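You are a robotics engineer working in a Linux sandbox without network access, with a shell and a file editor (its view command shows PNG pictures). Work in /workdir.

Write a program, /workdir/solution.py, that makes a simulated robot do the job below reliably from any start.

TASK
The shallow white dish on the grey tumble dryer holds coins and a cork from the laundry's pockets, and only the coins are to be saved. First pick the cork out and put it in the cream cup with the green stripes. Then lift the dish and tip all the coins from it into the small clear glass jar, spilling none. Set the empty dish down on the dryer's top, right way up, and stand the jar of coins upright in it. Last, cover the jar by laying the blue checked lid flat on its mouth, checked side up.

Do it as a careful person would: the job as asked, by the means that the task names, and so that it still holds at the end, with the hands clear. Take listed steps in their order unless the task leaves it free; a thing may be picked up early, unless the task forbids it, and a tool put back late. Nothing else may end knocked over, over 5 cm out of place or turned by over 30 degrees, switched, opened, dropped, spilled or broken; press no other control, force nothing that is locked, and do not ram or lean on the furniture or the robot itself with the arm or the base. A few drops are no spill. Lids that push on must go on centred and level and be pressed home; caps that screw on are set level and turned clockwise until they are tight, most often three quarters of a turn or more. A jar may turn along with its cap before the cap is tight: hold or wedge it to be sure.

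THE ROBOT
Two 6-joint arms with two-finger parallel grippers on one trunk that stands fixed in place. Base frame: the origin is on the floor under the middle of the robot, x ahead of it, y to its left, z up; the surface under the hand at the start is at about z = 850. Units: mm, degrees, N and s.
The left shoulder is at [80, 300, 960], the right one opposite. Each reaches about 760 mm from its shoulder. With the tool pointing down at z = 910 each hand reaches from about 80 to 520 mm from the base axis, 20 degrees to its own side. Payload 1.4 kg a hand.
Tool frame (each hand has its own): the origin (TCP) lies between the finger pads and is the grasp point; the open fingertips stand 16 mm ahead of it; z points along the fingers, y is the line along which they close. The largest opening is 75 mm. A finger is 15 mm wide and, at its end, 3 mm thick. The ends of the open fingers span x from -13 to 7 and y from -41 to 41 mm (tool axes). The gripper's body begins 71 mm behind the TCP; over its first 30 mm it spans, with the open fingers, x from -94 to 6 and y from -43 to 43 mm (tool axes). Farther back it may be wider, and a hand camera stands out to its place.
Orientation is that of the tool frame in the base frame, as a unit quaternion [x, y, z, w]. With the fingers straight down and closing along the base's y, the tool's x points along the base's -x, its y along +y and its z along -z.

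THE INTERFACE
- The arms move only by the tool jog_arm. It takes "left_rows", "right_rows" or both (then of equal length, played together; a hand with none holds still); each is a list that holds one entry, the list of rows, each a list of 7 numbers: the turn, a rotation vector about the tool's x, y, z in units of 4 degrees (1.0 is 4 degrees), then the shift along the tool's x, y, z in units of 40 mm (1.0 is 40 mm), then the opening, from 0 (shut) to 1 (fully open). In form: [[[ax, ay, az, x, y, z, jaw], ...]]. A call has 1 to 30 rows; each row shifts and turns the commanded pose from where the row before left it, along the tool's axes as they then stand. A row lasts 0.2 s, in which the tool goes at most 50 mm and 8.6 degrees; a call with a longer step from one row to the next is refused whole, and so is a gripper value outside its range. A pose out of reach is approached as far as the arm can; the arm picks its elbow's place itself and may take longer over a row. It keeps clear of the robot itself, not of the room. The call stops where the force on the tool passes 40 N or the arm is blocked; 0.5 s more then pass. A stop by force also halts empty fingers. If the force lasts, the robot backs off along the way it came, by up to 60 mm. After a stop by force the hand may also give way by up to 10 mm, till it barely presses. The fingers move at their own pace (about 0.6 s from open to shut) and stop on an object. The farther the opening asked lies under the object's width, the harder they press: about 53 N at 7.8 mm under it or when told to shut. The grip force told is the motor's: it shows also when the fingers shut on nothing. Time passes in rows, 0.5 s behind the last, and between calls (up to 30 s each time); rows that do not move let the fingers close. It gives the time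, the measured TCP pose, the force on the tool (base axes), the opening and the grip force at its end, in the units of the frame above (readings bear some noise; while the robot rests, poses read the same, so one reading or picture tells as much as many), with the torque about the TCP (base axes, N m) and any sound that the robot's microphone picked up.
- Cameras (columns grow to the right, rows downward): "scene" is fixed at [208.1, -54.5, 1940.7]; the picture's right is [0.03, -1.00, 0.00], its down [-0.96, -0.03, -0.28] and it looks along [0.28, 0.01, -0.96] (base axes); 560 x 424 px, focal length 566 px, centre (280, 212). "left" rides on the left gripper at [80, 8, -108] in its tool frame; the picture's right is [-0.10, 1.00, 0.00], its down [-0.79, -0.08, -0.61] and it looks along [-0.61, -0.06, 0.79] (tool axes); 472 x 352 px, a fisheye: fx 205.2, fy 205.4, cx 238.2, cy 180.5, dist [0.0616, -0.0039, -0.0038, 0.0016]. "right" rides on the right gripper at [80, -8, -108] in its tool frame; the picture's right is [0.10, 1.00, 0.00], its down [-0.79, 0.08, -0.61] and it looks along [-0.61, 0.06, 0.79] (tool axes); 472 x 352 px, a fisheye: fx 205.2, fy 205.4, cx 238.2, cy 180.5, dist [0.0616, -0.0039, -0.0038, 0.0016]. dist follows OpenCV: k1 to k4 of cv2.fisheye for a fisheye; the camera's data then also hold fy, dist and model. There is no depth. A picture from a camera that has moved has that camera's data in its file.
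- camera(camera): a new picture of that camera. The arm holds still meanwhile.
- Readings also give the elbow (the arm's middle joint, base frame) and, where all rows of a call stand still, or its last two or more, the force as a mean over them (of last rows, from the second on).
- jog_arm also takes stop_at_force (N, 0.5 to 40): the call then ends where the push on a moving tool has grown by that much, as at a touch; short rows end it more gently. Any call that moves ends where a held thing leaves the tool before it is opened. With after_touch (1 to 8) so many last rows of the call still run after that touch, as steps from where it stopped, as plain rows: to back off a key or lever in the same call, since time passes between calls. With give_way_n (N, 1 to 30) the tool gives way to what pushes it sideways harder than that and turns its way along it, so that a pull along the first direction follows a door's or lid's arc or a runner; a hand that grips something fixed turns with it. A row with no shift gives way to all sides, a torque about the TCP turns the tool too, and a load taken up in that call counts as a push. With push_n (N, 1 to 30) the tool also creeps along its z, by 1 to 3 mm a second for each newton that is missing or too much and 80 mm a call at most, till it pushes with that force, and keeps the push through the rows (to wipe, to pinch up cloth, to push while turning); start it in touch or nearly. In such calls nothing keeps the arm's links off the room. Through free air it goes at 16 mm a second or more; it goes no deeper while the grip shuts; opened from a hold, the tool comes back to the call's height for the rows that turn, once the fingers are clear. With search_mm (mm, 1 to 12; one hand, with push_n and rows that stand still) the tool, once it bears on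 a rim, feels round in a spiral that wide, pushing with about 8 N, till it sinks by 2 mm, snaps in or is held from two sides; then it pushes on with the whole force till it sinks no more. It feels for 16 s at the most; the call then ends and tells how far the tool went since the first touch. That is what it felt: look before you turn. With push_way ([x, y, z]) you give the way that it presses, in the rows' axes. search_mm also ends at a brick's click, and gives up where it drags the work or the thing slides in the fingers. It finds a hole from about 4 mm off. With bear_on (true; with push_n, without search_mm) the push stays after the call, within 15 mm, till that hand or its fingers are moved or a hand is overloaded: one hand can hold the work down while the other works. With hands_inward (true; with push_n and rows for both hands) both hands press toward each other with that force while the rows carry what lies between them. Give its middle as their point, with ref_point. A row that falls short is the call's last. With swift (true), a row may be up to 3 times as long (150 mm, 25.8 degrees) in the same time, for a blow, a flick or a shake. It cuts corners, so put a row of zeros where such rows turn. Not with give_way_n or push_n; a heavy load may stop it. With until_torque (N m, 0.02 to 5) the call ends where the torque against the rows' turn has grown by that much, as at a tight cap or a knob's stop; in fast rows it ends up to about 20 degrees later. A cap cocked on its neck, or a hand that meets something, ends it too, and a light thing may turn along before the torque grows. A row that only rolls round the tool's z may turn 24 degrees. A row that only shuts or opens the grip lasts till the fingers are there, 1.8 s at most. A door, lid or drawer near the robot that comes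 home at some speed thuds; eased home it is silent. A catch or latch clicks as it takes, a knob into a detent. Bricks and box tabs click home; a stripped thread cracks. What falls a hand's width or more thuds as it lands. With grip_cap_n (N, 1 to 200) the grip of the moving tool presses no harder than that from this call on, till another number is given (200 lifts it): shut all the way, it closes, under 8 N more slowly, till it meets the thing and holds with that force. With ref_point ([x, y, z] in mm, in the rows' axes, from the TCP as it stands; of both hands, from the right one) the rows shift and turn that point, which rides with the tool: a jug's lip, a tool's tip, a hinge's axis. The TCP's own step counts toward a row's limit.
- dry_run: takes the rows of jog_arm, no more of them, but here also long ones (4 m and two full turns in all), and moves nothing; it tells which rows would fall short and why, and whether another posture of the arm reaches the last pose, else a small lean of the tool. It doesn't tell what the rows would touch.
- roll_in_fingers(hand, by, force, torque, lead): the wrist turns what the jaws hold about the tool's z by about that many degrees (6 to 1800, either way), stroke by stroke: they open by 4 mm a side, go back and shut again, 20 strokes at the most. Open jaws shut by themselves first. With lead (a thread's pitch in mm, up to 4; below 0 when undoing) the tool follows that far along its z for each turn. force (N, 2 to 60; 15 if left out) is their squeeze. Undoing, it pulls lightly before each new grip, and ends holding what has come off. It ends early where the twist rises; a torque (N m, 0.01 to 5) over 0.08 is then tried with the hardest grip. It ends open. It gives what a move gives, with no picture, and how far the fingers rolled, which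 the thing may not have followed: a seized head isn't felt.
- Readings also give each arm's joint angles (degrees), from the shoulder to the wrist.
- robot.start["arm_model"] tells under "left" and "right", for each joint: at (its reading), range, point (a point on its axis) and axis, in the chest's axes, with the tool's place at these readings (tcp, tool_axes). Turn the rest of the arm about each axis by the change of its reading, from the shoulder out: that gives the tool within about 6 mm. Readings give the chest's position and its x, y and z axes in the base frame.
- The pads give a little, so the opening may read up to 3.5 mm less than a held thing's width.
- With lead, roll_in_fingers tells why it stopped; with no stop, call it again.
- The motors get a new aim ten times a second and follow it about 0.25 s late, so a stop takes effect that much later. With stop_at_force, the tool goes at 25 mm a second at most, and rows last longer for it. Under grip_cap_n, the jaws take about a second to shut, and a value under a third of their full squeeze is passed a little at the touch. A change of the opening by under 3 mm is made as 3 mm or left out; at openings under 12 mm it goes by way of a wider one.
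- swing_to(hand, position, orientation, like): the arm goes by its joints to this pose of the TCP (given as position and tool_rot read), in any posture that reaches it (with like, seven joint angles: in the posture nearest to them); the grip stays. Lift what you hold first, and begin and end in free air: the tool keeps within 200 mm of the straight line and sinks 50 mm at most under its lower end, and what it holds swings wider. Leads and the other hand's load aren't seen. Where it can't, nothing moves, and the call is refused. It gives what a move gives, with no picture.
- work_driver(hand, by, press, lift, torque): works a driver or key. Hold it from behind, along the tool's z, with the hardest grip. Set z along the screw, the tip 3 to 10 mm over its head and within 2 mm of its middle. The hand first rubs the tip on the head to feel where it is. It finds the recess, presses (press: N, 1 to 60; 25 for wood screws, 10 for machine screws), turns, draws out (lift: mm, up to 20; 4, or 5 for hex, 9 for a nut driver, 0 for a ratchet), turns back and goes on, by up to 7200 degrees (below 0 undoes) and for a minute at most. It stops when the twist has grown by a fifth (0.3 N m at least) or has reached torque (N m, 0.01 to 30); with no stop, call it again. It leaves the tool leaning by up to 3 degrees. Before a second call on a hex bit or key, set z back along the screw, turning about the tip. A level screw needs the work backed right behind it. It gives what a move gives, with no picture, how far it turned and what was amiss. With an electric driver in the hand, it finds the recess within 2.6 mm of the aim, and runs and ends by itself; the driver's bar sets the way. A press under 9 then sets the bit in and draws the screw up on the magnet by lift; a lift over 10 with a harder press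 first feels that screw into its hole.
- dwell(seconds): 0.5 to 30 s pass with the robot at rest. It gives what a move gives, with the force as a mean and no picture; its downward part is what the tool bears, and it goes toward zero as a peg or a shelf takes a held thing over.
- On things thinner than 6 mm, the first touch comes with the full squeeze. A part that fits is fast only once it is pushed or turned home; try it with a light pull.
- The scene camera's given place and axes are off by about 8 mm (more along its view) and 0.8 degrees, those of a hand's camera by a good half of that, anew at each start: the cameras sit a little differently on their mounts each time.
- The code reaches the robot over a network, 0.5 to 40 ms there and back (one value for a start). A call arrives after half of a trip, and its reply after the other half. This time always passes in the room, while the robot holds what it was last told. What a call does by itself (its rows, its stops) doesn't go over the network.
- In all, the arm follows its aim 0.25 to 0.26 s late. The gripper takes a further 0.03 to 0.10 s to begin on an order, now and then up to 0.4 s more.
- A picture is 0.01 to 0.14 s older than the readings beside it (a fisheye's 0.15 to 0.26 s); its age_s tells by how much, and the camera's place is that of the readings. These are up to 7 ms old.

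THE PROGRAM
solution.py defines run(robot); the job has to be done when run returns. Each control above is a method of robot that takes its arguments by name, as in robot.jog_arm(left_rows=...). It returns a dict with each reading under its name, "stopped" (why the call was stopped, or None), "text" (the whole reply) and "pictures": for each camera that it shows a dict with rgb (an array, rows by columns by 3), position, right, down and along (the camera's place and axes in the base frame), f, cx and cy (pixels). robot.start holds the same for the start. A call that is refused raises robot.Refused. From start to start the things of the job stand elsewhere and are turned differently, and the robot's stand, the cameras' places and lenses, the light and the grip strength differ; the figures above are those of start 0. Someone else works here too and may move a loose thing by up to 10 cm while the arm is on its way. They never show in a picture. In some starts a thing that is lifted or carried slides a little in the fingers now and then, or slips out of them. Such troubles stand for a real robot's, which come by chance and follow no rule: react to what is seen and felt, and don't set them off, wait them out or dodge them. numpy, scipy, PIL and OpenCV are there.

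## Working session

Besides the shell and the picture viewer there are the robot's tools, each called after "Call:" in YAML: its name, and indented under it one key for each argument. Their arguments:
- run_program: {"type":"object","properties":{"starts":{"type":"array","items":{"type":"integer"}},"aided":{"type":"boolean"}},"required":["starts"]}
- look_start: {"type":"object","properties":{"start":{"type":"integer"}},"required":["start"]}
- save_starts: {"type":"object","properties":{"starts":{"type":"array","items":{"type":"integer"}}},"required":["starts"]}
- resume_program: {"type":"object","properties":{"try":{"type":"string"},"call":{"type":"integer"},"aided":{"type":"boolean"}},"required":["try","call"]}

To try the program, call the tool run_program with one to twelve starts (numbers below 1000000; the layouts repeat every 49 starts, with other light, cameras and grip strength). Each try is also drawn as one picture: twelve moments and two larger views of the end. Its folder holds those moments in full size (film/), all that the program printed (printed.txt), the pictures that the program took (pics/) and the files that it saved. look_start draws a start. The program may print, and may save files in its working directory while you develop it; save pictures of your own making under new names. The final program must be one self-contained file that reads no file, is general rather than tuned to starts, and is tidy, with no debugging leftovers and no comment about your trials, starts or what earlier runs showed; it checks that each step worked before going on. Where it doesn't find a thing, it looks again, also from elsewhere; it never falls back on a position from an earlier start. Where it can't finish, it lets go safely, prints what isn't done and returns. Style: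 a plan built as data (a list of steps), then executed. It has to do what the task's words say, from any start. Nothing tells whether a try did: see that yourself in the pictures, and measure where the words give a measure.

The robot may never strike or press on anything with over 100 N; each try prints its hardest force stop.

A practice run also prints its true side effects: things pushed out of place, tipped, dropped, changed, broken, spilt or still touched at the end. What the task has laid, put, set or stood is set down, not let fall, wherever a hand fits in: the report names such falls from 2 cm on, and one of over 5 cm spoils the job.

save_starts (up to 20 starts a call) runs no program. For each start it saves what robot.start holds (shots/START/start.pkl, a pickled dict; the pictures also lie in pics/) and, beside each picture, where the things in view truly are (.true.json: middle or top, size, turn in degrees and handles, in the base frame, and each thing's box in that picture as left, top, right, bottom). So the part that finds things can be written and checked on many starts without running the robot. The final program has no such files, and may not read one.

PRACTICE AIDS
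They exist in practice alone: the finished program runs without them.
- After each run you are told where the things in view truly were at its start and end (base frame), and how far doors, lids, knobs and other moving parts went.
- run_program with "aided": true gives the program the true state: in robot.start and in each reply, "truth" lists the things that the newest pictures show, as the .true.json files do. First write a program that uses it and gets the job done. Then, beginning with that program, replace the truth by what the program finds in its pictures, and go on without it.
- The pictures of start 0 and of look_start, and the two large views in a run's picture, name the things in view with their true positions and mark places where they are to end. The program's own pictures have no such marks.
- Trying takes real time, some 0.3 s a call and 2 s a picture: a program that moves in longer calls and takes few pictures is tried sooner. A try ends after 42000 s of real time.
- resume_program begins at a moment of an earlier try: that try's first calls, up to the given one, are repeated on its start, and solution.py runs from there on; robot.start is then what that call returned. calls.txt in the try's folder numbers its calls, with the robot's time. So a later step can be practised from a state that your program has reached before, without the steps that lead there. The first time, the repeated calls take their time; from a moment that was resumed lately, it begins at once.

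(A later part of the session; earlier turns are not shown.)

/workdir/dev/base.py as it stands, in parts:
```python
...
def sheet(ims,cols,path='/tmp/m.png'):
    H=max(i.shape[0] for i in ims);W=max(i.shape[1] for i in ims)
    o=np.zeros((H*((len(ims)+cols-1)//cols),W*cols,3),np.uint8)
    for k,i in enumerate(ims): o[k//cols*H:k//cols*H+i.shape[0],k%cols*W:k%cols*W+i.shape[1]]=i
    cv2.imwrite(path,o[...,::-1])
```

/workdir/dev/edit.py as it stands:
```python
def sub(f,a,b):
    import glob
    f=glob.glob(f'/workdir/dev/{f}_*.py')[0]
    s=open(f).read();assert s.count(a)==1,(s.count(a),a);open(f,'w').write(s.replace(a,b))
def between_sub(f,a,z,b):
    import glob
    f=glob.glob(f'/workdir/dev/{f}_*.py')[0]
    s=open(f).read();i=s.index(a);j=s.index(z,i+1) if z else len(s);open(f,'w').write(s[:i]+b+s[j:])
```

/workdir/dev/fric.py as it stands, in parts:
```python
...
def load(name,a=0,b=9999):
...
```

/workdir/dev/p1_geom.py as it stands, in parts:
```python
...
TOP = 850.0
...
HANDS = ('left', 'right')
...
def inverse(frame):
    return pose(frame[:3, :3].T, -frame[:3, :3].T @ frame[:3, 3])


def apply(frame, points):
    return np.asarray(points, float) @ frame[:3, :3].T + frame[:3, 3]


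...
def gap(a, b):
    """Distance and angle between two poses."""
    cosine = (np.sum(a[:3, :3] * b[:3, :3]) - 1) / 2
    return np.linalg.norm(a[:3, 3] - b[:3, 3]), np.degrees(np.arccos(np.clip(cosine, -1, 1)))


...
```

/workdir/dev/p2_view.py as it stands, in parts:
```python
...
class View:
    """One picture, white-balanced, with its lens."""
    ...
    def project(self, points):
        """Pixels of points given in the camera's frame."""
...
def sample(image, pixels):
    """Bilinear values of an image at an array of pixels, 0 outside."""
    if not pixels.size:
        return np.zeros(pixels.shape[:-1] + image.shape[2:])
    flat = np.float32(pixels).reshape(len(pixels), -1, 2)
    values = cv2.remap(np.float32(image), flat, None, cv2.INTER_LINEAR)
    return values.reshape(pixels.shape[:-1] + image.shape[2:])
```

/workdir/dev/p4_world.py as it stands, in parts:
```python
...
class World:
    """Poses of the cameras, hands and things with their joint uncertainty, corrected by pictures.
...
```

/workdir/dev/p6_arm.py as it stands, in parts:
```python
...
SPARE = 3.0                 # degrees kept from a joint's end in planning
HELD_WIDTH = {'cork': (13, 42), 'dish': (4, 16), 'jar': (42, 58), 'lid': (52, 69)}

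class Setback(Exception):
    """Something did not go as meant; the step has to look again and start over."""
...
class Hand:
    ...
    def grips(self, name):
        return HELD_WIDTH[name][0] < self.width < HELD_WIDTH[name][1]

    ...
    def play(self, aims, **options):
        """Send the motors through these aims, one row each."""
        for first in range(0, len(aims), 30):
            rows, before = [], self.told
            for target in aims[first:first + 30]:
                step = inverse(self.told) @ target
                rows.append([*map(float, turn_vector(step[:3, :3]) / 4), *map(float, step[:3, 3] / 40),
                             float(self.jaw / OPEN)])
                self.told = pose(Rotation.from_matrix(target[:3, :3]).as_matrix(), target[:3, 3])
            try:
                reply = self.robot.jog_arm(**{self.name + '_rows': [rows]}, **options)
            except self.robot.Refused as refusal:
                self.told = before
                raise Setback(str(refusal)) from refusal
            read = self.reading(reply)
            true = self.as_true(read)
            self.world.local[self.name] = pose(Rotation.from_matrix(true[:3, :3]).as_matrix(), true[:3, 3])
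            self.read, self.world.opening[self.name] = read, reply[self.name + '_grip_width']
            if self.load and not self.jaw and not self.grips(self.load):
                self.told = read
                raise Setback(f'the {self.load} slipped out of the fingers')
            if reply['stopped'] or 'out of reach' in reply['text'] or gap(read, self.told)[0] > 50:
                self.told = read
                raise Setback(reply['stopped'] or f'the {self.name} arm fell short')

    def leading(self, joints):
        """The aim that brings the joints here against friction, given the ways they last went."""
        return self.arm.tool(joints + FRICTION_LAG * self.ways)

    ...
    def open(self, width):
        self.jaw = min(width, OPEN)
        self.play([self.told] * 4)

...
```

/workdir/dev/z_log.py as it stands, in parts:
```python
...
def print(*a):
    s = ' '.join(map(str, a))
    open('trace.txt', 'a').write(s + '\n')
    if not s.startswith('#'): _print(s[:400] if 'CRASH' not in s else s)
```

Call:
run_program:
  starts: [59,69,70,71,72,73]
  aided: true

```text
start 59: the program ran to its end; ended at 571 s after 398 calls; force stops 0; side effects: yog jar tipped; yog jar was dropped, not set down; picture: runs/029_start59/film.png
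truly, at the start (base frame, mm): cork middle [562.0, -143.0, 878.0], turned -90.0 degrees; rinsed cider cup middle [725.0, 118.0, 879.0], turned 57.0 degrees; trinket dish middle [550.0, -161.0, 862.0], turned -90.0 degrees; yoghurt jar middle [446.0, -38.0, 884.0], turned -68.0 degrees; coin middle [544.0, -175.0, 863.0], turned -170.0 degrees; coin middle [566.0, -177.0, 861.0], turned -51.0 degrees; tumble dryer top top [635.0, -50.0, 850.0], turned -90.0 degrees; spare jam lid middle [424.0, 100.0, 855.0], turned -176.0 degrees; tumble dryer start button middle [344.0, -305.0, 760.0], slid to -0.0 (shut 0.0, open 2.0); washing machine start button middle [354.0, 345.0, 760.0], slid to -0.0 (shut 0.0, open 2.0); tumble dryer power button middle [344.0, -200.0, 760.0], slid to -0.0 (shut 0.0, open 2.0); washing machine power button middle [354.0, 450.0, 760.0], slid to -0.0 (shut 0.0, open 2.0); tumble dryer water tank middle [418.0, 138.0, 768.0], slid to 0.0 (shut 0.0, open 200.0); tumble dryer program dial middle [336.0, -45.0, 776.0], turned to 0.0 degrees (shut 0.0, open 315.0); washing machine program dial middle [346.0, 605.0, 776.0], turned to 0.0 degrees (shut 0.0, open 315.0); guest towel middle [620.0, 600.0, 861.0], its own corners [[404.0, 726.0, 853.0], [405.0, 718.0, 859.0], [402.0, 713.0, 864.0], [420.0, 720.0, 870.0]], 26% lying open
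truly, at the end (base frame, mm): cork middle [735.0, 103.0, 877.0], turned -43.0 degrees; rinsed cider cup middle [725.0, 118.0, 879.0], turned 57.0 degrees; trinket dish middle [500.0, -188.0, 862.0], turned -75.0 degrees; yoghurt jar middle [408.0, -113.0, 876.0], turned -70.0 degrees; coin middle [397.0, -118.0, 859.0], turned -4.0 degrees; coin middle [383.0, -122.0, 859.0], turned -110.0 degrees; coin middle [390.0, -121.0, 858.0], turned -142.0 degrees; tumble dryer top top [635.0, -50.0, 850.0], turned -90.0 degrees; spare jam lid middle [424.0, 100.0, 855.0], turned -176.0 degrees; tumble dryer start button middle [344.0, -305.0, 760.0], slid to -0.0 (shut 0.0, open 2.0); guest towel middle [620.0, 600.0, 861.0], its own corners [[404.0, 726.0, 853.0], [405.0, 718.0, 859.0], [402.0, 713.0, 864.0], [420.0, 720.0, 870.0]], 26% lying open; tumble dryer power button middle [344.0, -200.0, 760.0], slid to -0.0 (shut 0.0, open 2.0)
truly, parts that move: tumble dryer start button slides from 0 (shut) to 2 (open) mm: -0 at the start, -0 to -0 on the way, -0 at the end; washing machine start button slides from 0 (shut) to 2 (open) mm: -0 at the start, -0 to -0 on the way, -0 at the end; tumble dryer power button slides from 0 (shut) to 2 (open) mm: -0 at the start, -0 to -0 on the way, -0 at the end; washing machine power button slides from 0 (shut) to 2 (open) mm: -0 at the start, -0 to -0 on the way, -0 at the end; tumble dryer water tank slides from 0 (shut) to 200 (open) mm: 0 at the start, 0 to 0 on the way, 0 at the end; tumble dryer program dial turns from 0 (shut) to 315 (open) degrees: 0 at the start, 0 to 0 on the way, 0 at the end; washing machine program dial turns from 0 (shut) to 315 (open) degrees: 0 at the start, 0 to 0 on the way, 0 at the end; washing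 machine soap drawer slides from 0 (shut) to 200 (open) mm: 0 at the start, 0 to 0 on the way, 0 at the end
TEST DROP cork [ 572. -149.  941.] 5 23
  !! setback #43 move_cork>travel: ('the cork slipped out of the fingers',)
Setback: the cork slipped out of the fingers.
TEST DROP dish [ 555. -172.  896.] 2 27
  !! setback #127 tip_coins>travel: ('the dish slipped out of the fingers',)
Setback: the dish slipped out of the fingers.
TEST DROP jar [474. -97. 897.] 6 13
  !! setback #271 stack>stand>put_down>travel: ('the jar slipped out of the fingers',)
Setback: the jar slipped out of the fingers.
  !! setback #305 stack>survey: ('the jar was not found',)
Setback: the jar was not found.
  !! setback #332 stack>survey: ('the jar was not found',)
Setback: the jar was not found.
  !! setback #359 stack>survey: ('the jar was not found',)
Setback: the jar was not found.
  !! setback #386 stack>survey: ('the jar was not found',)
Setback: the jar was not found.
  !! setback #392 stack>take>pick_up: ('the jar is not where it was',)
Setback: the jar is not where it was.
Not done: stand the jar in the dish; lay the lid on the jar.

start 69: the program ran to its end; ended at 385 s after 340 calls; force stops 0; side effects: none; picture: runs/029_start69/film.png
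truly, at the start (base frame, mm): cork middle [597.0, -152.0, 878.0], turned -90.0 degrees; rinsed cider cup middle [658.0, 10.0, 879.0], turned 54.0 degrees; trinket dish middle [585.0, -170.0, 862.0], turned -90.0 degrees; yoghurt jar middle [442.0, 83.0, 884.0], turned -133.0 degrees; coin middle [579.0, -184.0, 863.0], turned -170.0 degrees; coin middle [601.0, -186.0, 861.0], turned -51.0 degrees; tumble dryer top top [585.0, 0.0, 850.0], turned -90.0 degrees; spare jam lid middle [449.0, 173.0, 855.0], turned -19.0 degrees; tumble dryer water tank middle [368.0, 188.0, 768.0], slid to 0.0 (shut 0.0, open 200.0); washing machine start button middle [304.0, 395.0, 760.0], slid to -0.0 (shut 0.0, open 2.0); washing machine power button middle [304.0, 500.0, 760.0], slid to -0.0 (shut 0.0, open 2.0); tumble dryer program dial middle [286.0, 5.0, 776.0], turned to 0.0 degrees (shut 0.0, open 315.0); washing machine program dial middle [296.0, 655.0, 776.0], turned to 0.0 degrees (shut 0.0, open 315.0); guest towel middle [570.0, 650.0, 861.0], its own corners [[354.0, 776.0, 853.0], [355.0, 768.0, 859.0], [352.0, 763.0, 864.0], [370.0, 770.0, 870.0]], 26% lying open
truly, at the end (base frame, mm): cork middle [657.0, 3.0, 874.0], turned -121.0 degrees; rinsed cider cup middle [658.0, 10.0, 879.0], turned 53.0 degrees; trinket dish middle [397.0, -60.0, 862.0], turned -72.0 degrees; yoghurt jar middle [397.0, -64.0, 892.0], turned -151.0 degrees; coin middle [397.0, -54.0, 865.0], turned -74.0 degrees; coin middle [400.0, -75.0, 870.0], turned 178.0 degrees; tumble dryer top top [585.0, 0.0, 850.0], turned -90.0 degrees; spare jam lid middle [396.0, -63.0, 931.0], turned -47.0 degrees; guest towel middle [570.0, 650.0, 861.0], its own corners [[354.0, 776.0, 853.0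], [355.0, 768.0, 859.0], [352.0, 763.0, 864.0], [370.0, 770.0, 870.0]], 26% lying open; tumble dryer water tank middle [368.0, 188.0, 768.0], slid to 0.0 (shut 0.0, open 200.0)
truly, parts that move: tumble dryer water tank slides from 0 (shut) to 200 (open) mm: 0 at the start, 0 to 0 on the way, 0 at the end; washing machine start button slides from 0 (shut) to 2 (open) mm: -0 at the start, -0 to -0 on the way, -0 at the end; washing machine power button slides from 0 (shut) to 2 (open) mm: -0 at the start, -0 to -0 on the way, -0 at the end; tumble dryer program dial turns from 0 (shut) to 315 (open) degrees: 0 at the start, 0 to 0 on the way, 0 at the end; washing machine program dial turns from 0 (shut) to 315 (open) degrees: 0 at the start, 0 to 0 on the way, 0 at the end; tumble dryer start button slides from 0 (shut) to 2 (open) mm: -0 at the start, -0 to -0 on the way, -0 at the end; tumble dryer power button slides from 0 (shut) to 2 (open) mm: -0 at the start, -0 to -0 on the way, -0 at the end; tumble dryer door turns from 0 (shut) to 130 (open) degrees: 0 at the start, 0 to 0 on the way, 0 at the end
TEST DROP cork [ 590. -165.  937.] 5 16
  !! setback #35 move_cork>travel: ('the cork slipped out of the fingers',)
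Setback: the cork slipped out of the fingers.
TEST DROP dish [ 574. -185.  884.] 1 30
  !! setback #115 tip_coins>travel: ('the dish slipped out of the fingers',)
Setback: the dish slipped out of the fingers.
TEST DROP jar [431.  73. 892.] 2 12
  !! setback #253 stack>stand>put_down>travel: ('the jar slipped out of the fingers',)
Setback: the jar slipped out of the fingers.
All steps are done.

start 70: the program ran to its end; ended at 416 s after 349 calls; force stops 0; side effects: none; picture: runs/029_start70/film.png
truly, at the start (base frame, mm): cork middle [494.0, -202.0, 878.0], turned -90.0 degrees; rinsed cider cup middle [749.0, -73.0, 879.0], turned -68.0 degrees; trinket dish middle [482.0, -220.0, 862.0], turned -90.0 degrees; yoghurt jar middle [418.0, -73.0, 884.0], turned -124.0 degrees; coin middle [476.0, -234.0, 863.0], turned -170.0 degrees; coin middle [498.0, -236.0, 861.0], turned -51.0 degrees; tumble dryer top top [635.0, -50.0, 850.0], turned -90.0 degrees; spare jam lid middle [496.0, 159.0, 855.0], turned 144.0 degrees; tumble dryer start button middle [344.0, -305.0, 760.0], slid to -0.0 (shut 0.0, open 2.0); washing machine start button middle [354.0, 345.0, 760.0], slid to -0.0 (shut 0.0, open 2.0); tumble dryer power button middle [344.0, -200.0, 760.0], slid to -0.0 (shut 0.0, open 2.0); tumble dryer water tank middle [418.0, 138.0, 768.0], slid to 0.0 (shut 0.0, open 200.0); washing machine power button middle [354.0, 450.0, 760.0], slid to -0.0 (shut 0.0, open 2.0); tumble dryer program dial middle [336.0, -45.0, 776.0], turned to 0.0 degrees (shut 0.0, open 315.0); washing machine program dial middle [346.0, 605.0, 776.0], turned to 0.0 degrees (shut 0.0, open 315.0); guest towel middle [620.0, 600.0, 861.0], its own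 corners [[404.0, 726.0, 853.0], [405.0, 718.0, 859.0], [402.0, 713.0, 864.0], [420.0, 720.0, 870.0]], 26% lying open
truly, at the end (base frame, mm): cork middle [752.0, -59.0, 871.0], turned -80.0 degrees; rinsed cider cup middle [749.0, -73.0, 879.0], turned -68.0 degrees; trinket dish middle [503.0, -257.0, 862.0], turned -93.0 degrees; yoghurt jar middle [506.0, -258.0, 892.0], turned -151.0 degrees; coin middle [503.0, -268.0, 866.0], turned -69.0 degrees; coin middle [504.0, -248.0, 865.0], turned -93.0 degrees; coin middle [496.0, -262.0, 863.0], turned 15.0 degrees; tumble dryer top top [635.0, -50.0, 850.0], turned -90.0 degrees; spare jam lid middle [504.0, -258.0, 931.0], turned 104.0 degrees; tumble dryer start button middle [344.0, -305.0, 760.0], slid to -0.0 (shut 0.0, open 2.0)
truly, parts that move: tumble dryer start button slides from 0 (shut) to 2 (open) mm: -0 at the start, -0 to -0 on the way, -0 at the end; washing machine start button slides from 0 (shut) to 2 (open) mm: -0 at the start, -0 to -0 on the way, -0 at the end; tumble dryer power button slides from 0 (shut) to 2 (open) mm: -0 at the start, -0 to -0 on the way, -0 at the end; tumble dryer water tank slides from 0 (shut) to 200 (open) mm: 0 at the start, 0 to 0 on the way, 0 at the end; washing machine power button slides from 0 (shut) to 2 (open) mm: -0 at the start, -0 to -0 on the way, -0 at the end; tumble dryer program dial turns from 0 (shut) to 315 (open) degrees: 0 at the start, 0 to 0 on the way, 0 at the end; washing machine program dial turns from 0 (shut) to 315 (open) degrees: 0 at the start, 0 to 0 on the way, 0 at the end; washing machine soap drawer slides from 0 (shut) to 200 (open) mm: 0 at the start, 0 to 0 on the way, 0 at the end
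TEST DROP cork [ 523. -195.  935.] 6 22
  !! setback #37 move_cork>travel: ('the cork slipped out of the fingers',)
Setback: the cork slipped out of the fingers.
TEST DROP dish [ 480. -221.  911.] 3 22
  !! setback #111 tip_coins>travel: ('the dish slipped out of the fingers',)
Setback: the dish slipped out of the fingers.
TEST DROP jar [ 462. -143.  899.] 8 16
  !! setback #259 stack>stand>put_down>travel: ('the jar slipped out of the fingers',)
Setback: the jar slipped out of the fingers.
All steps are done.

start 71: the program ran to its end; ended at 406 s after 369 calls; force stops 1, the hardest at 42 N; side effects: yog jar is still touched; picture: runs/029_start71/film.png
truly, at the start (base frame, mm): cork middle [605.0, -152.0, 878.0], turned -90.0 degrees; rinsed cider cup middle [739.0, -66.0, 879.0], turned -72.0 degrees; trinket dish middle [593.0, -170.0, 862.0], turned -90.0 degrees; yoghurt jar middle [463.0, 53.0, 884.0], turned -3.0 degrees; coin middle [587.0, -184.0, 863.0], turned -170.0 degrees; coin middle [609.0, -186.0, 861.0], turned -51.0 degrees; tumble dryer top top [585.0, 0.0, 850.0], turned -90.0 degrees; spare jam lid middle [457.0, 208.0, 855.0], turned -128.0 degrees; tumble dryer water tank middle [368.0, 188.0, 768.0], slid to 0.0 (shut 0.0, open 200.0); washing machine start button middle [304.0, 395.0, 760.0], slid to -0.0 (shut 0.0, open 2.0); washing machine power button middle [304.0, 500.0, 760.0], slid to -0.0 (shut 0.0, open 2.0); tumble dryer program dial middle [286.0, 5.0, 776.0], turned to 0.0 degrees (shut 0.0, open 315.0); washing machine program dial middle [296.0, 655.0, 776.0], turned to 0.0 degrees (shut 0.0, open 315.0); guest towel middle [570.0, 650.0, 861.0], its own corners [[354.0, 776.0, 853.0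], [355.0, 768.0, 859.0], [352.0, 763.0, 864.0], [370.0, 770.0, 870.0]], 26% lying open
truly, at the end (base frame, mm): cork middle [748.0, -49.0, 876.0], turned -119.0 degrees; rinsed cider cup middle [739.0, -66.0, 879.0], turned -72.0 degrees; yoghurt jar middle [436.0, 43.0, 885.0], turned -9.0 degrees; coin middle [440.0, 51.0, 856.0], turned 127.0 degrees; coin middle [426.0, 38.0, 859.0], turned -145.0 degrees; coin middle [442.0, 50.0, 858.0], turned -82.0 degrees; spare jam lid middle [457.0, 208.0, 855.0], turned -128.0 degrees; tumble dryer program dial middle [286.0, 5.0, 776.0], turned to 0.0 degrees (shut 0.0, open 315.0); tumble dryer water tank middle [368.0, 188.0, 768.0], slid to 0.0 (shut 0.0, open 200.0)
truly, parts that move: tumble dryer water tank slides from 0 (shut) to 200 (open) mm: 0 at the start, 0 to 0 on the way, 0 at the end; washing machine start button slides from 0 (shut) to 2 (open) mm: -0 at the start, -0 to -0 on the way, -0 at the end; washing machine power button slides from 0 (shut) to 2 (open) mm: -0 at the start, -0 to -0 on the way, -0 at the end; tumble dryer program dial turns from 0 (shut) to 315 (open) degrees: 0 at the start, 0 to 0 on the way, 0 at the end; washing machine program dial turns from 0 (shut) to 315 (open) degrees: 0 at the start, 0 to 0 on the way, 0 at the end; tumble dryer start button slides from 0 (shut) to 2 (open) mm: -0 at the start, -0 to -0 on the way, -0 at the end; tumble dryer power button slides from 0 (shut) to 2 (open) mm: -0 at the start, -0 to -0 on the way, -0 at the end; washing machine soap drawer slides from 0 (shut) to 200 (open) mm: 0 at the start, 0 to 0 on the way, 0 at the end
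TEST DROP cork [ 610. -147.  946.] 6 21
  !! #36 move_cork>travel ['heard: thud']
  !! setback #37 move_cork>travel: ('the cork slipped out of the fingers',)
Setback: the cork slipped out of the fingers.
TEST DROP dish [ 594. -173.  917.] 4 28
  !! setback #116 tip_coins>travel: ('the dish slipped out of the fingers',)
Setback: the dish slipped out of the fingers.
TEST DROP jar [460.  56. 882.] 1 12
  !! setback #259 stack>stand>put_down: ('the dish is not where it was',)
Setback: the dish is not where it was.
  !! #265 stack>stand>put_down>travel>rest ['heard: thud, thud']
  !! setback #267 stack>stand>put_down: ('the dish is not where it was',)
Setback: the dish is not where it was.
  !! setback #285 stack>survey>viewpoints>clear_hands>set_aside>put_down>home_in>settle>move: ('the left arm fell short',)
Setback: the left arm fell short.
  !! setback #307 stack>survey>viewpoints>clear_hands>set_aside>put_down>home_in>settle>move: ('the left arm fell short',)
Setback: the left arm fell short.
  !! setback #334 stack>survey>viewpoints>clear_hands>set_aside>put_down>home_in>settle>move: ('the left arm fell short',)
Setback: the left arm fell short.
  !! #356 stack>survey>viewpoints>clear_hands>set_aside>put_down>move ['stopped in row 2 (left hand): the force on the tool passed its limit at 42 N (the readings are from after the stop); the commanded pose is now the measured one']
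  !! setback #356 stack>survey>viewpoints>clear_hands>set_aside>put_down>move: ('stopped in row 2 (left hand): the force on the tool passed its limit at 42 N (the readings are from after the stop); the commanded pose is now the measured one',)
Setback: stopped in row 2 (left hand): the force on the tool passed its limit at 42 N (the readings are from after the stop); the commanded pose is now the measured one.
  !! setback #369 let_go>clear_hands>set_aside>put_down>home_in>settle>move: ('the left arm fell short',)
Setback while letting go: the left arm fell short.
Not done: stand the jar in the dish; lay the lid on the jar.

start 72: the program ran to its end; ended at 401 s after 215 calls; force stops 0; side effects: none; picture: runs/029_start72/film.png
truly, at the start (base frame, mm): cork middle [705.0, -52.0, 878.0], turned -90.0 degrees; rinsed cider cup middle [784.0, 106.0, 879.0], turned -144.0 degrees; trinket dish middle [693.0, -70.0, 862.0], turned -90.0 degrees; yoghurt jar middle [612.0, 130.0, 884.0], turned 39.0 degrees; coin middle [687.0, -84.0, 863.0], turned -170.0 degrees; coin middle [709.0, -86.0, 861.0], turned -51.0 degrees; tumble dryer top top [585.0, 100.0, 850.0], turned -90.0 degrees; spare jam lid middle [632.0, 274.0, 855.0], turned 153.0 degrees; tumble dryer water tank middle [368.0, 288.0, 768.0], slid to 0.0 (shut 0.0, open 200.0); tumble dryer program dial middle [286.0, 105.0, 776.0], turned to 0.0 degrees (shut 0.0, open 315.0)
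truly, at the end (base frame, mm): cork middle [437.0, 10.0, 876.0], turned -99.0 degrees; rinsed cider cup middle [784.0, 106.0, 879.0], turned -144.0 degrees; trinket dish middle [443.0, -18.0, 862.0], turned -72.0 degrees; yoghurt jar middle [612.0, 130.0, 884.0], turned 39.0 degrees; coin middle [461.0, -7.0, 863.0], turned -162.0 degrees; coin middle [466.0, -23.0, 859.0], turned -38.0 degrees; tumble dryer top top [585.0, 100.0, 850.0], turned -90.0 degrees; spare jam lid middle [632.0, 274.0, 855.0], turned 153.0 degrees; tumble dryer water tank middle [368.0, 288.0, 768.0], slid to 0.0 (shut 0.0, open 200.0); guest towel middle [570.0, 750.0, 861.0], its own corners [[354.0, 876.0, 853.0], [355.0, 868.0, 859.0], [352.0, 863.0, 864.0], [370.0, 870.0, 870.0]], 26% lying open; tumble dryer program dial middle [286.0, 105.0, 776.0], turned to 0.0 degrees (shut 0.0, open 315.0)
truly, parts that move: tumble dryer water tank slides from 0 (shut) to 200 (open) mm: 0 at the start, 0 to 0 on the way, 0 at the end; tumble dryer program dial turns from 0 (shut) to 315 (open) degrees: 0 at the start, 0 to 0 on the way, 0 at the end; tumble dryer power button slides from 0 (shut) to 2 (open) mm: -0 at the start, -0 to -0 on the way, -0 at the end; washing machine start button slides from 0 (shut) to 2 (open) mm: -0 at the start, -0 to -0 on the way, -0 at the end; washing machine power button slides from 0 (shut) to 2 (open) mm: -0 at the start, -0 to -0 on the way, -0 at the end; tumble dryer start button slides from 0 (shut) to 2 (open) mm: -0 at the start, -0 to -0 on the way, -0 at the end
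  !! setback #20 move_cork>take>pick_up>confirm_free: ('the place chosen for the right hand does not do any more',)
Setback: the place chosen for the right hand does not do any more.
TEST DROP dish [687. -73. 870.] 1 20
  !! setback #99 move_cork>take>pick_up>home_in: ('the cork is not where it was',)
Setback: the cork is not where it was.
  !! setback #116 move_cork>take>pick_up>home_in: ('the cork is not where it was',)
Setback: the cork is not where it was.
  !! setback #190 move_cork>take>pick_up>home_in: ('the left hand does not get to its place',)
Setback: the left hand does not get to its place.
  !! setback #199 move_cork>take>pick_up: ('the cork is not where it was',)
Setback: the cork is not where it was.
  !! setback #209 move_cork>take>pick_up: ('the cork is not where it was',)
Setback: the cork is not where it was.
Not done: put the cork in the cup; tip the coins into the jar; set the empty dish down; stand the jar in the dish; lay the lid on the jar.

start 73: the program ran to its end; ended at 441 s after 354 calls; force stops 0; side effects: none; picture: runs/029_start73/film.png
truly, at the start (base frame, mm): cork middle [605.0, -202.0, 878.0], turned -90.0 degrees; rinsed cider cup middle [828.0, -153.0, 879.0], turned -11.0 degrees; trinket dish middle [593.0, -220.0, 862.0], turned -90.0 degrees; yoghurt jar middle [426.0, -87.0, 884.0], turned -146.0 degrees; coin middle [587.0, -234.0, 863.0], turned -170.0 degrees; coin middle [609.0, -236.0, 861.0], turned -51.0 degrees; tumble dryer top top [635.0, -50.0, 850.0], turned -90.0 degrees; spare jam lid middle [524.0, 164.0, 855.0], turned 120.0 degrees; tumble dryer start button middle [344.0, -305.0, 760.0], slid to -0.0 (shut 0.0, open 2.0); washing machine start button middle [354.0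, 345.0, 760.0], slid to -0.0 (shut 0.0, open 2.0); tumble dryer power button middle [344.0, -200.0, 760.0], slid to -0.0 (shut 0.0, open 2.0); washing machine power button middle [354.0, 450.0, 760.0], slid to -0.0 (shut 0.0, open 2.0); tumble dryer water tank middle [418.0, 138.0, 768.0], slid to 0.0 (shut 0.0, open 200.0); tumble dryer program dial middle [336.0, -45.0, 776.0], turned to 0.0 degrees (shut 0.0, open 315.0); washing machine program dial middle [346.0, 605.0, 776.0], turned to 0.0 degrees (shut 0.0, open 315.0); guest towel middle [620.0, 600.0, 861.0], its own corners [[404.0, 726.0, 853.0], [405.0, 718.0, 859.0], [402.0, 713.0, 864.0], [420.0, 720.0, 870.0]], 26% lying open
truly, at the end (base frame, mm): cork middle [816.0, -152.0, 865.0], turned -87.0 degrees; rinsed cider cup middle [828.0, -153.0, 879.0], turned -11.0 degrees; trinket dish middle [445.0, 42.0, 862.0], turned -80.0 degrees; yoghurt jar middle [446.0, 45.0, 892.0], turned -134.0 degrees; coin middle [439.0, 37.0, 863.0], turned 169.0 degrees; coin middle [446.0, 58.0, 871.0], turned -133.0 degrees; tumble dryer top top [635.0, -50.0, 850.0], turned -90.0 degrees; spare jam lid middle [446.0, 45.0, 931.0], turned 104.0 degrees; tumble dryer start button middle [344.0, -305.0, 760.0], slid to -0.0 (shut 0.0, open 2.0); guest towel middle [620.0, 600.0, 861.0], its own corners [[404.0, 726.0, 853.0], [405.0, 718.0, 859.0], [402.0, 713.0, 864.0], [420.0, 720.0, 870.0]], 26% lying open
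truly, parts that move: tumble dryer start button slides from 0 (shut) to 2 (open) mm: -0 at the start, -0 to -0 on the way, -0 at the end; washing machine start button slides from 0 (shut) to 2 (open) mm: -0 at the start, -0 to -0 on the way, -0 at the end; tumble dryer power button slides from 0 (shut) to 2 (open) mm: -0 at the start, -0 to -0 on the way, -0 at the end; washing machine power button slides from 0 (shut) to 2 (open) mm: -0 at the start, -0 to -0 on the way, -0 at the end; tumble dryer water tank slides from 0 (shut) to 200 (open) mm: 0 at the start, 0 to 0 on the way, 0 at the end; tumble dryer program dial turns from 0 (shut) to 315 (open) degrees: 0 at the start, 0 to 0 on the way, 0 at the end; washing machine program dial turns from 0 (shut) to 315 (open) degrees: 0 at the start, 0 to 0 on the way, 0 at the end; washing machine soap drawer slides from 0 (shut) to 200 (open) mm: 0 at the start, 0 to 0 on the way, 0 at the end
TEST DROP cork [ 628. -208.  956.] 7 23
  !! #34 move_cork>travel ['heard: thud']
  !! setback #35 move_cork>travel: ('the cork slipped out of the fingers',)
Setback: the cork slipped out of the fingers.
TEST DROP dish [ 587. -228.  915.] 4 26
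  !! setback #121 tip_coins>travel: ('the dish slipped out of the fingers',)
Setback: the dish slipped out of the fingers.
TEST DROP jar [427. -81. 902.] 4 12
  !! setback #275 stack>stand>put_down>travel: ('the jar slipped out of the fingers',)
Setback: the jar slipped out of the fingers.
All steps are done.
```

```bash
cd /workdir && grep -A14 -B2 'TEST DROP jar' runs/029_start71/trace.txt | cut -c1-220; echo; cut -c1-210 runs/029_start72/trace.txt | sed -n '1,4p;15,34p'; O=1 python3 dev/pics.py 029_start71 hand 1 3 - 251 259 267 2>&1 | tail -3
```

```text
#248 298.3s stack>take>pick_up>home_in l:dish1.00 l:lid1.00 l:jar0.53 | dp [ 1.   4.4 -4.7] dr [-0.7  1.8 -0.9] w 75.0 dish[ 3 -1 -1] jar[ 1  1 -2] lid[0 1 0]
#252 303.8s stack>take>pick_up l:dish1.00 l:lid1.00 l:jar0.61 | dp [ 0.5  4.2 -5.2] dr [-0.9  1.8 -1. ] w 51.3 dish[ 3 -1 -1] jar[0 2 0]t0/1 lid[0 1 0]
TEST DROP jar [460.  56. 882.] 1 12
#259 312.6s stack>stand>put_down l:cup0.62 s:cup1.00 s:lid1.00 | dp [ 1.   5.3 -5.3] dr [-0.9  1.7 -1.7] w 46.8 dish[48 52 -1] jar[ 1 -5 39]t1/2 lid[0 0 0]
  !! setback #259 stack>stand>put_down: ('the dish is not where it was',)
Setback: the dish is not where it was.
#263 316.9s stack>survey>take_stock s:cup1.00 s:lid1.00 dish[48 52 -1] jar[ 1 -5 39]t1/2 lid[0 0 0]
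  !! #265 stack>stand>put_down>travel>rest ['heard: thud, thud']
#267 320.2s stack>stand>put_down l:cup0.63 s:cup1.00 s:lid1.00 | dp [ 2.   5.4 -4.8] dr [-0.8  1.7 -1.6] w 46.8 dish[246 942 806] jar[ 0 -5 41]t0/2 lid[0 0 0]
  !! setback #267 stack>stand>put_down: ('the dish is not where it was',)
Setback: the dish is not where it was.
#271 324.5s stack>survey>take_stock s:cup1.00 s:lid1.00 dish[-486 1876  849] jar[ 0 -6 41]t0/2 lid[0 0 0]
#272 324.5s stack>survey>take_stock l:cup0.63 | dp [ 2.4  5.5 -4.6] dr [-0.8  1.7 -1.6] w 46.8 dish[-486 1876  849] jar[ 1 -6 41]t0/2 lid[0 0 0]
#276 329.6s stack>survey>viewpoints>clear_hands>set_aside>put_down s:cup1.00 l:lid1.00 s:lid1.00 | dp [ 2.6  2.4 -3.9] dr [-0.9  1.6 -1.7] w 46.8 dish[-486 1876  849] jar[ 5 -2 40]t1/1 lid[1 0 0]
#277 329.6s stack>survey>viewpoints>clear_hands>set_aside>put_down>take_stock s:cup1.00 s:lid1.00 dish[-486 1876  849] jar[ 5 -2 40]t1/1 lid[1 1 0]
#284 336.2s stack>survey>viewpoints>clear_hands>set_aside>put_down>home_in l:lid1.00 | dp [ 3.1  1.9 -3.3] dr [-1.   1.5 -1.5] w 46.6 dish[-486 1876  849] jar[ 6 -1 38]t2/0 lid[1 1 0]
  !! setback #285 stack>survey>viewpoints>clear_hands>set_aside>put_down>home_in>settle>move: ('the left arm fell short',)

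#15 16.5s get_ready>survey>take_stock 
#16 16.5s move_cork>survey>take_stock s:dish1.00 s:cup1.00 s:lid0.98 s:cork1.00 s:jar0.94 cork[ 2  0 -1] dish[ 2  0 -1] jar[-1 -2  0] lid[-3 -3  0]
#19 56.4s move_cork>take>pick_up r:dish0.99 r:cup0.68 r:lid1.00 r:cork1.00 r:jar0.56 | dp [-11.3   2.   14.6] dr [-0.7 -4.   0.7] w 48.0 cork[ 4  1 -1] dish[4 0 0] jar[ 1 -2  0] lid[-2 -3  0]
#20 56.4s move_cork>take>pick_up>take_stock s:cup0.98 s:lid0.95 s:jar0.94 cork[ 4  1 -1] dish[ 4  0 -1] jar[ 1 -2  0] lid[-2 -3  0]
#56 115.7s move_cork>take>stand>put_down r:dish0.81 s:dish0.94 r:cup0.57 s:cup1.00 r:lid0.86 s:lid0.95 r:jar0.97 s:jar0.93 | dp [-6.9 -1.  16.8] dr [-4.5 -0.1  0.2] w 10.4 dish[ 3 -2  0]t14/13 jar[ 0 -1 -1] lid
#57 115.7s move_cork>take>stand>put_down>take_stock s:dish0.94 s:cup1.00 s:lid0.93 s:jar0.93 dish[ 3 -2  0]t14/13 jar[ 0 -1 -1] lid[-3 -2  0]
#64 124.0s move_cork>take>stand>put_down>home_in r:dish0.72 r:lid0.70 r:jar0.93 | dp [-7.9  0.  16.9] dr [-5.   0.8 -0.5] w 10.4 dish[ 9  0 -2]t1/1 jar[ 0 -1 -1] lid[-3 -2  0]
#67 126.8s move_cork>take>stand>put_down r:dish0.66 r:lid0.71 r:jar0.91 | dp [-6.9 -0.2 16.2] dr [-5.5  0.3 -0.4] w 10.4 dish[ 8  0 -3]t1/1 jar[ 0 -1 -1] lid[-3 -2  0]
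#75 136.5s move_cork>take>stand>put_down r:dish0.88 r:cup0.61 r:lid0.86 r:jar0.99 | dp [-7.2  0.1 19. ] dr [-4.7  0.7 -0.1] w 22.6 dish[ 6  0 -1] jar[ 0 -1 -1] lid[-2 -1  0]
#76 136.5s move_cork>take>survey>take_stock s:dish0.90 s:cup0.99 s:lid0.93 s:jar0.94 dish[ 4 -2 -1] jar[ 1  0 -1] lid[-1 -1  0]
#81 156.7s move_cork>take>pick_up l:dish0.97 l:lid0.96 l:cork0.53 l:jar0.81 | dp [  7.1  13.1 -10.3] dr [-2.6  4.   1.8] w 48.0 cork[ 13  -2 -12] dish[ 3 -3 -1] jar[ 0 -1 -1] lid[-2 -1  0]
#82 156.7s move_cork>take>pick_up>take_stock s:dish1.00 s:cup1.00 s:lid0.96 s:jar1.00 cork[ 13  -2 -12] dish[ 3 -3 -1] jar[ 0 -1 -1] lid[-2 -2  0]
#89 163.0s move_cork>take>pick_up>home_in l:dish0.94 l:lid0.93 l:cork0.39 l:jar0.92 | dp [  7.9  14.  -12.4] dr [-3.   4.2  2.1] w 48.0 cork[ 20  -2 -10] dish[ 3 -3 -1] jar[ 0 -1 -1] lid[-2 -1  0]
#98 169.7s move_cork>take>pick_up>home_in l:dish0.92 l:lid0.93 l:jar0.90 | dp [  7.1  12.1 -11.7] dr [-2.8  4.3  2.2] w 48.0 cork[ 24   6 -13] dish[ 4 -2 -1] jar[ 0  0 -1] lid[-2 -1  0]
#99 169.7s move_cork>take>pick_up>home_in s:dish1.00 s:cup1.00 s:lid0.95 s:jar0.98 cork[ 24   6 -13] dish[ 3 -3 -1] jar[ 0  0 -1] lid[-2 -1  0]
  !! setback #99 move_cork>take>pick_up>home_in: ('the cork is not where it was',)
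Setback: the cork is not where it was.
#104 176.9s move_cork>survey>take_stock s:dish1.00 s:cup1.00 s:lid0.96 s:jar1.00 cork[42 -1 -6] dish[ 3 -3 -1] jar[ 0  0 -1] lid[-2 -2  0]
#105 176.9s move_cork>survey>take_stock l:dish1.00 l:lid0.95 l:jar0.95 | dp [  6.6  12.1 -12.7] dr [-2.7  4.   2.1] w 60.0 cork[42 -1 -6] dish[ 3 -3 -1] jar[ 0 -1 -1] lid[-2 -1  0]
#108 195.8s move_cork>survey>take_stock s:dish0.99 s:cup1.00 s:lid0.95 s:jar0.94 cork[42 -1 -6] dish[ 3 -2 -1] jar[ 0  0 -1] lid[-2 -2  0]
#111 217.7s move_cork>take>pick_up l:dish1.00 l:cup0.69 l:lid0.92 l:cork0.54 l:jar0.62 | dp [  8.   13.1 -12.9] dr [-1.8  4.8  1.5] w 48.0 cork[ 9 -6 -6] dish[ 3 -2 -1] jar[ 0  0 -1] lid[-2 -1  0]
#112 217.7s move_cork>take>pick_up>take_stock s:dish1.00 s:cup1.00 s:lid0.95 s:jar1.00 cork[ 9 -6 -6] dish[ 3 -2 -1] jar[ 0  0 -1] lid[-2 -1  0]
#115 220.9s move_cork>take>pick_up>home_in l:dish1.00 l:cup0.65 l:lid0.92 l:jar0.82 | dp [  8.7  13.7 -12.7] dr [-1.9  5.   1.6] w 48.0 cork[ 9 -6 -6] dish[ 3 -2 -1] jar[ 0 -1 -1] lid[-2 -1  0]
#116 220.9s move_cork>take>pick_up>home_in s:dish1.00 s:cup1.00 s:lid0.96 s:jar1.00 cork[ 9 -6 -6] dish[ 3 -3 -1] jar[ 0  0 -1] lid[-2 -1  0]
```

View /tmp/m.png

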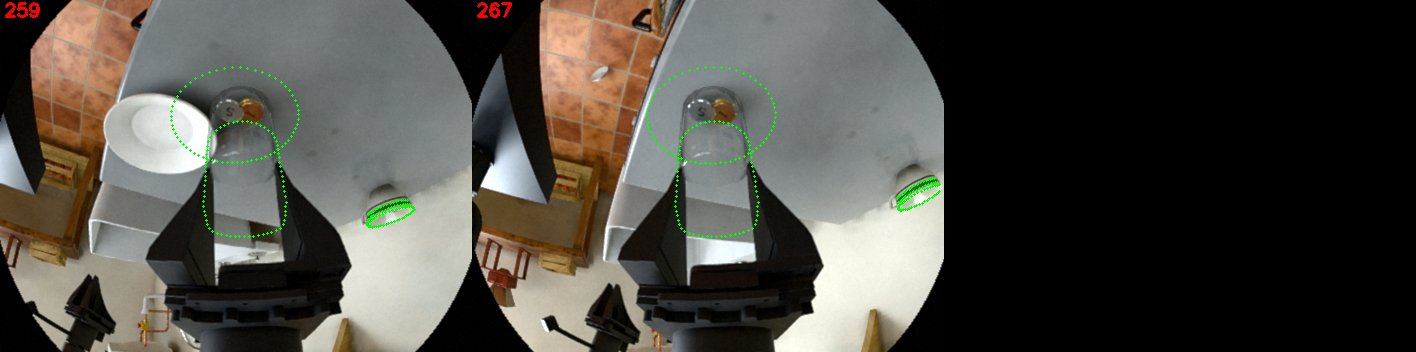

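```bash
cd /workdir && cat > dev/t_width.py <<'EOF'
exec(open('/workdir/dev/base.py').read())
from collections import defaultdict
W=defaultdict(list)
for r in sorted(glob.glob('runs/02[0-8]_*/log.pkl')):
    st,L=pickle.load(open(r,'rb'));d=defaultdict(list)
    for e in L:
        if e['kind']=='look':
            for h,l in zip(HANDS,e['loads']):
                if l: d[l].append(e['after']['opening'][h])
    for l,v in d.items(): W[l].append((min(v),max(v)))
for l,v in W.items():
    v=np.array(v);print(l,len(v),'min',np.sort(v[:,0])[:6],'max',np.sort(v[:,1])[-5:],'range',np.sort(v[:,1]-v[:,0])[-6:].round(1))
EOF
python3 dev/t_width.py; cat dev/coin.py | head -30; ls runs/016_start26; du -sh runs
```

```text
cork 39 min [20.5 20.7 20.9 21.2 21.4 21.4] max [22.1 22.1 22.1 22.1 22.1] range [0.4 0.5 0.5 1.  1.1 1.2]
dish 39 min [ 9.8  9.8  9.9  9.9 10.  10. ] max [11.6 11.6 11.6 11.6 11.7] range [0.4 0.7 0.9 1.1 1.3 1.4]
jar 38 min [49.3 49.5 49.6 49.7 49.7 50.1] max [53.2 53.3 53.3 53.3 53.4] range [0.4 0.8 0.9 1.1 1.2 2.1]
lid 37 min [61.8 61.8 61.9 62.  62.  62. ] max [64.8 64.8 64.9 65.  65.1] range [0.3 0.4 0.4 0.8 2.4 2.8]
exec(open('/workdir/dev/base.py').read())
def looks(name,ns=None):
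    run_=sorted(glob.glob(f'/workdir/runs/{name.strip(chr(47))}*'))[0]
    start,L=pickle.load(open(run_+'/log.pkl','rb'))
    for e in L:
        if e['kind']=='look' and (ns is None or e['n'] in ns):
            w=World();w.__dict__.update(e['after'])
            for c,p in zip(e['cams'],e['pics']):
                v=View(c if c=='scene' else c+' eye',p)
                into=inverse(w[v.frame])
                for i,h in enumerate(HANDS):
                    bl=[apply(into@w[h],b) for b in gripper_blocks(w.opening[h])]
                    if h!=c: bl+=[apply(into,b) for b in Arm(start['arm_model'][h],start['chest position']).blocks(e['read'][i])]
                    for b in bl:
                        if h==c or b[:,2].min()>10: v.blank(b)
                yield e,w,v
calls.txt
film
film.png
log.pkl
pics
printed.txt
solution.py
trace.txt
6.1G	runs
```

```bash
cd /workdir && df -h . | tail -1 && python3 - <<'EOF'
exec(open('dev/edit.py').read())
sub('p6',"'jar': (42, 58)","'jar': (48.3, 58)")
between_sub('p6','''            if self.load and not self.jaw and not self.grips''','''    def leading''','''            cut_short = reply['stopped'] or 'out of reach' in reply['text']
            if cut_short:
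                self.told = read
            if self.load and not self.jaw and not self.grips(self.load):
                raise Setback(f'the {self.load} slipped out of the fingers')
            if cut_short or gap(read, self.told)[0] > max(50, behind + 5):
                raise Setback(reply['stopped'] or f'the {self.name} arm fell short')

''')
sub('p6','rows, before = [], self.told','rows, before, behind = [], self.told, gap(self.read, self.told)[0]')
EOF
cat > /tmp/s.py <<'EOF'
exec(open('/workdir/dev/base.py').read())
# list runs where a coin truly lies on the top
for r in sorted(glob.glob('runs/*/log.pkl')):
    try: st,L=pickle.load(open(r,'rb'))
    except Exception as e: continue
    hit=[]
    for e in L:
        if e.get('kind')=='look' and 'scene' in e['cams'] and e.get('truth'):
            c=[np.round(t['centre']).tolist() for t in e['truth'] if t['name']=='coin' and t['centre'][2]<853.5]
            if c: hit.append((e['n'],c))
    if hit: print(r,len(hit),hit[-1])
EOF
python3 /tmp/s.py
```

```text
/dev/vda        252G  7.8G   74G  10% /
runs/016_start26/log.pkl 38 (217, [[725.0, -160.0, 851.0]])
```

```bash
cd /workdir && cat > /tmp/s.py <<'EOF'
exec(open('/workdir/dev/base.py').read())
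ims=[]
for r in ['016_start26','026_start60','026_start75']:
    st,L=pickle.load(open(f'runs/{r}/log.pkl','rb'))
    E=[e for e in L if e.get('kind')=='look' and 'scene' in e['cams']]
    for e in (E[0],E[-1]):
        p=e['pics'][list(e['cams']).index('scene')];w=World();w.__dict__.update(e['after']);v=View('scene',p)
        top=E[-1]['top'];g=np.dstack([*np.mgrid[top[1,0]:top[0,0]:-1.4,top[1,1]:top[0,1]:-1.4]]);g=np.dstack([g,np.full(g.shape[:2],TOP)])
        ims.append(np.uint8(np.clip(sample(np.asarray(p['rgb']),v.project(apply(inverse(w['scene']),g))),0,255)))
sheet(ims[0::2]+ims[1::2],3)
EOF
python3 /tmp/s.py
```

```text
(no output)
```

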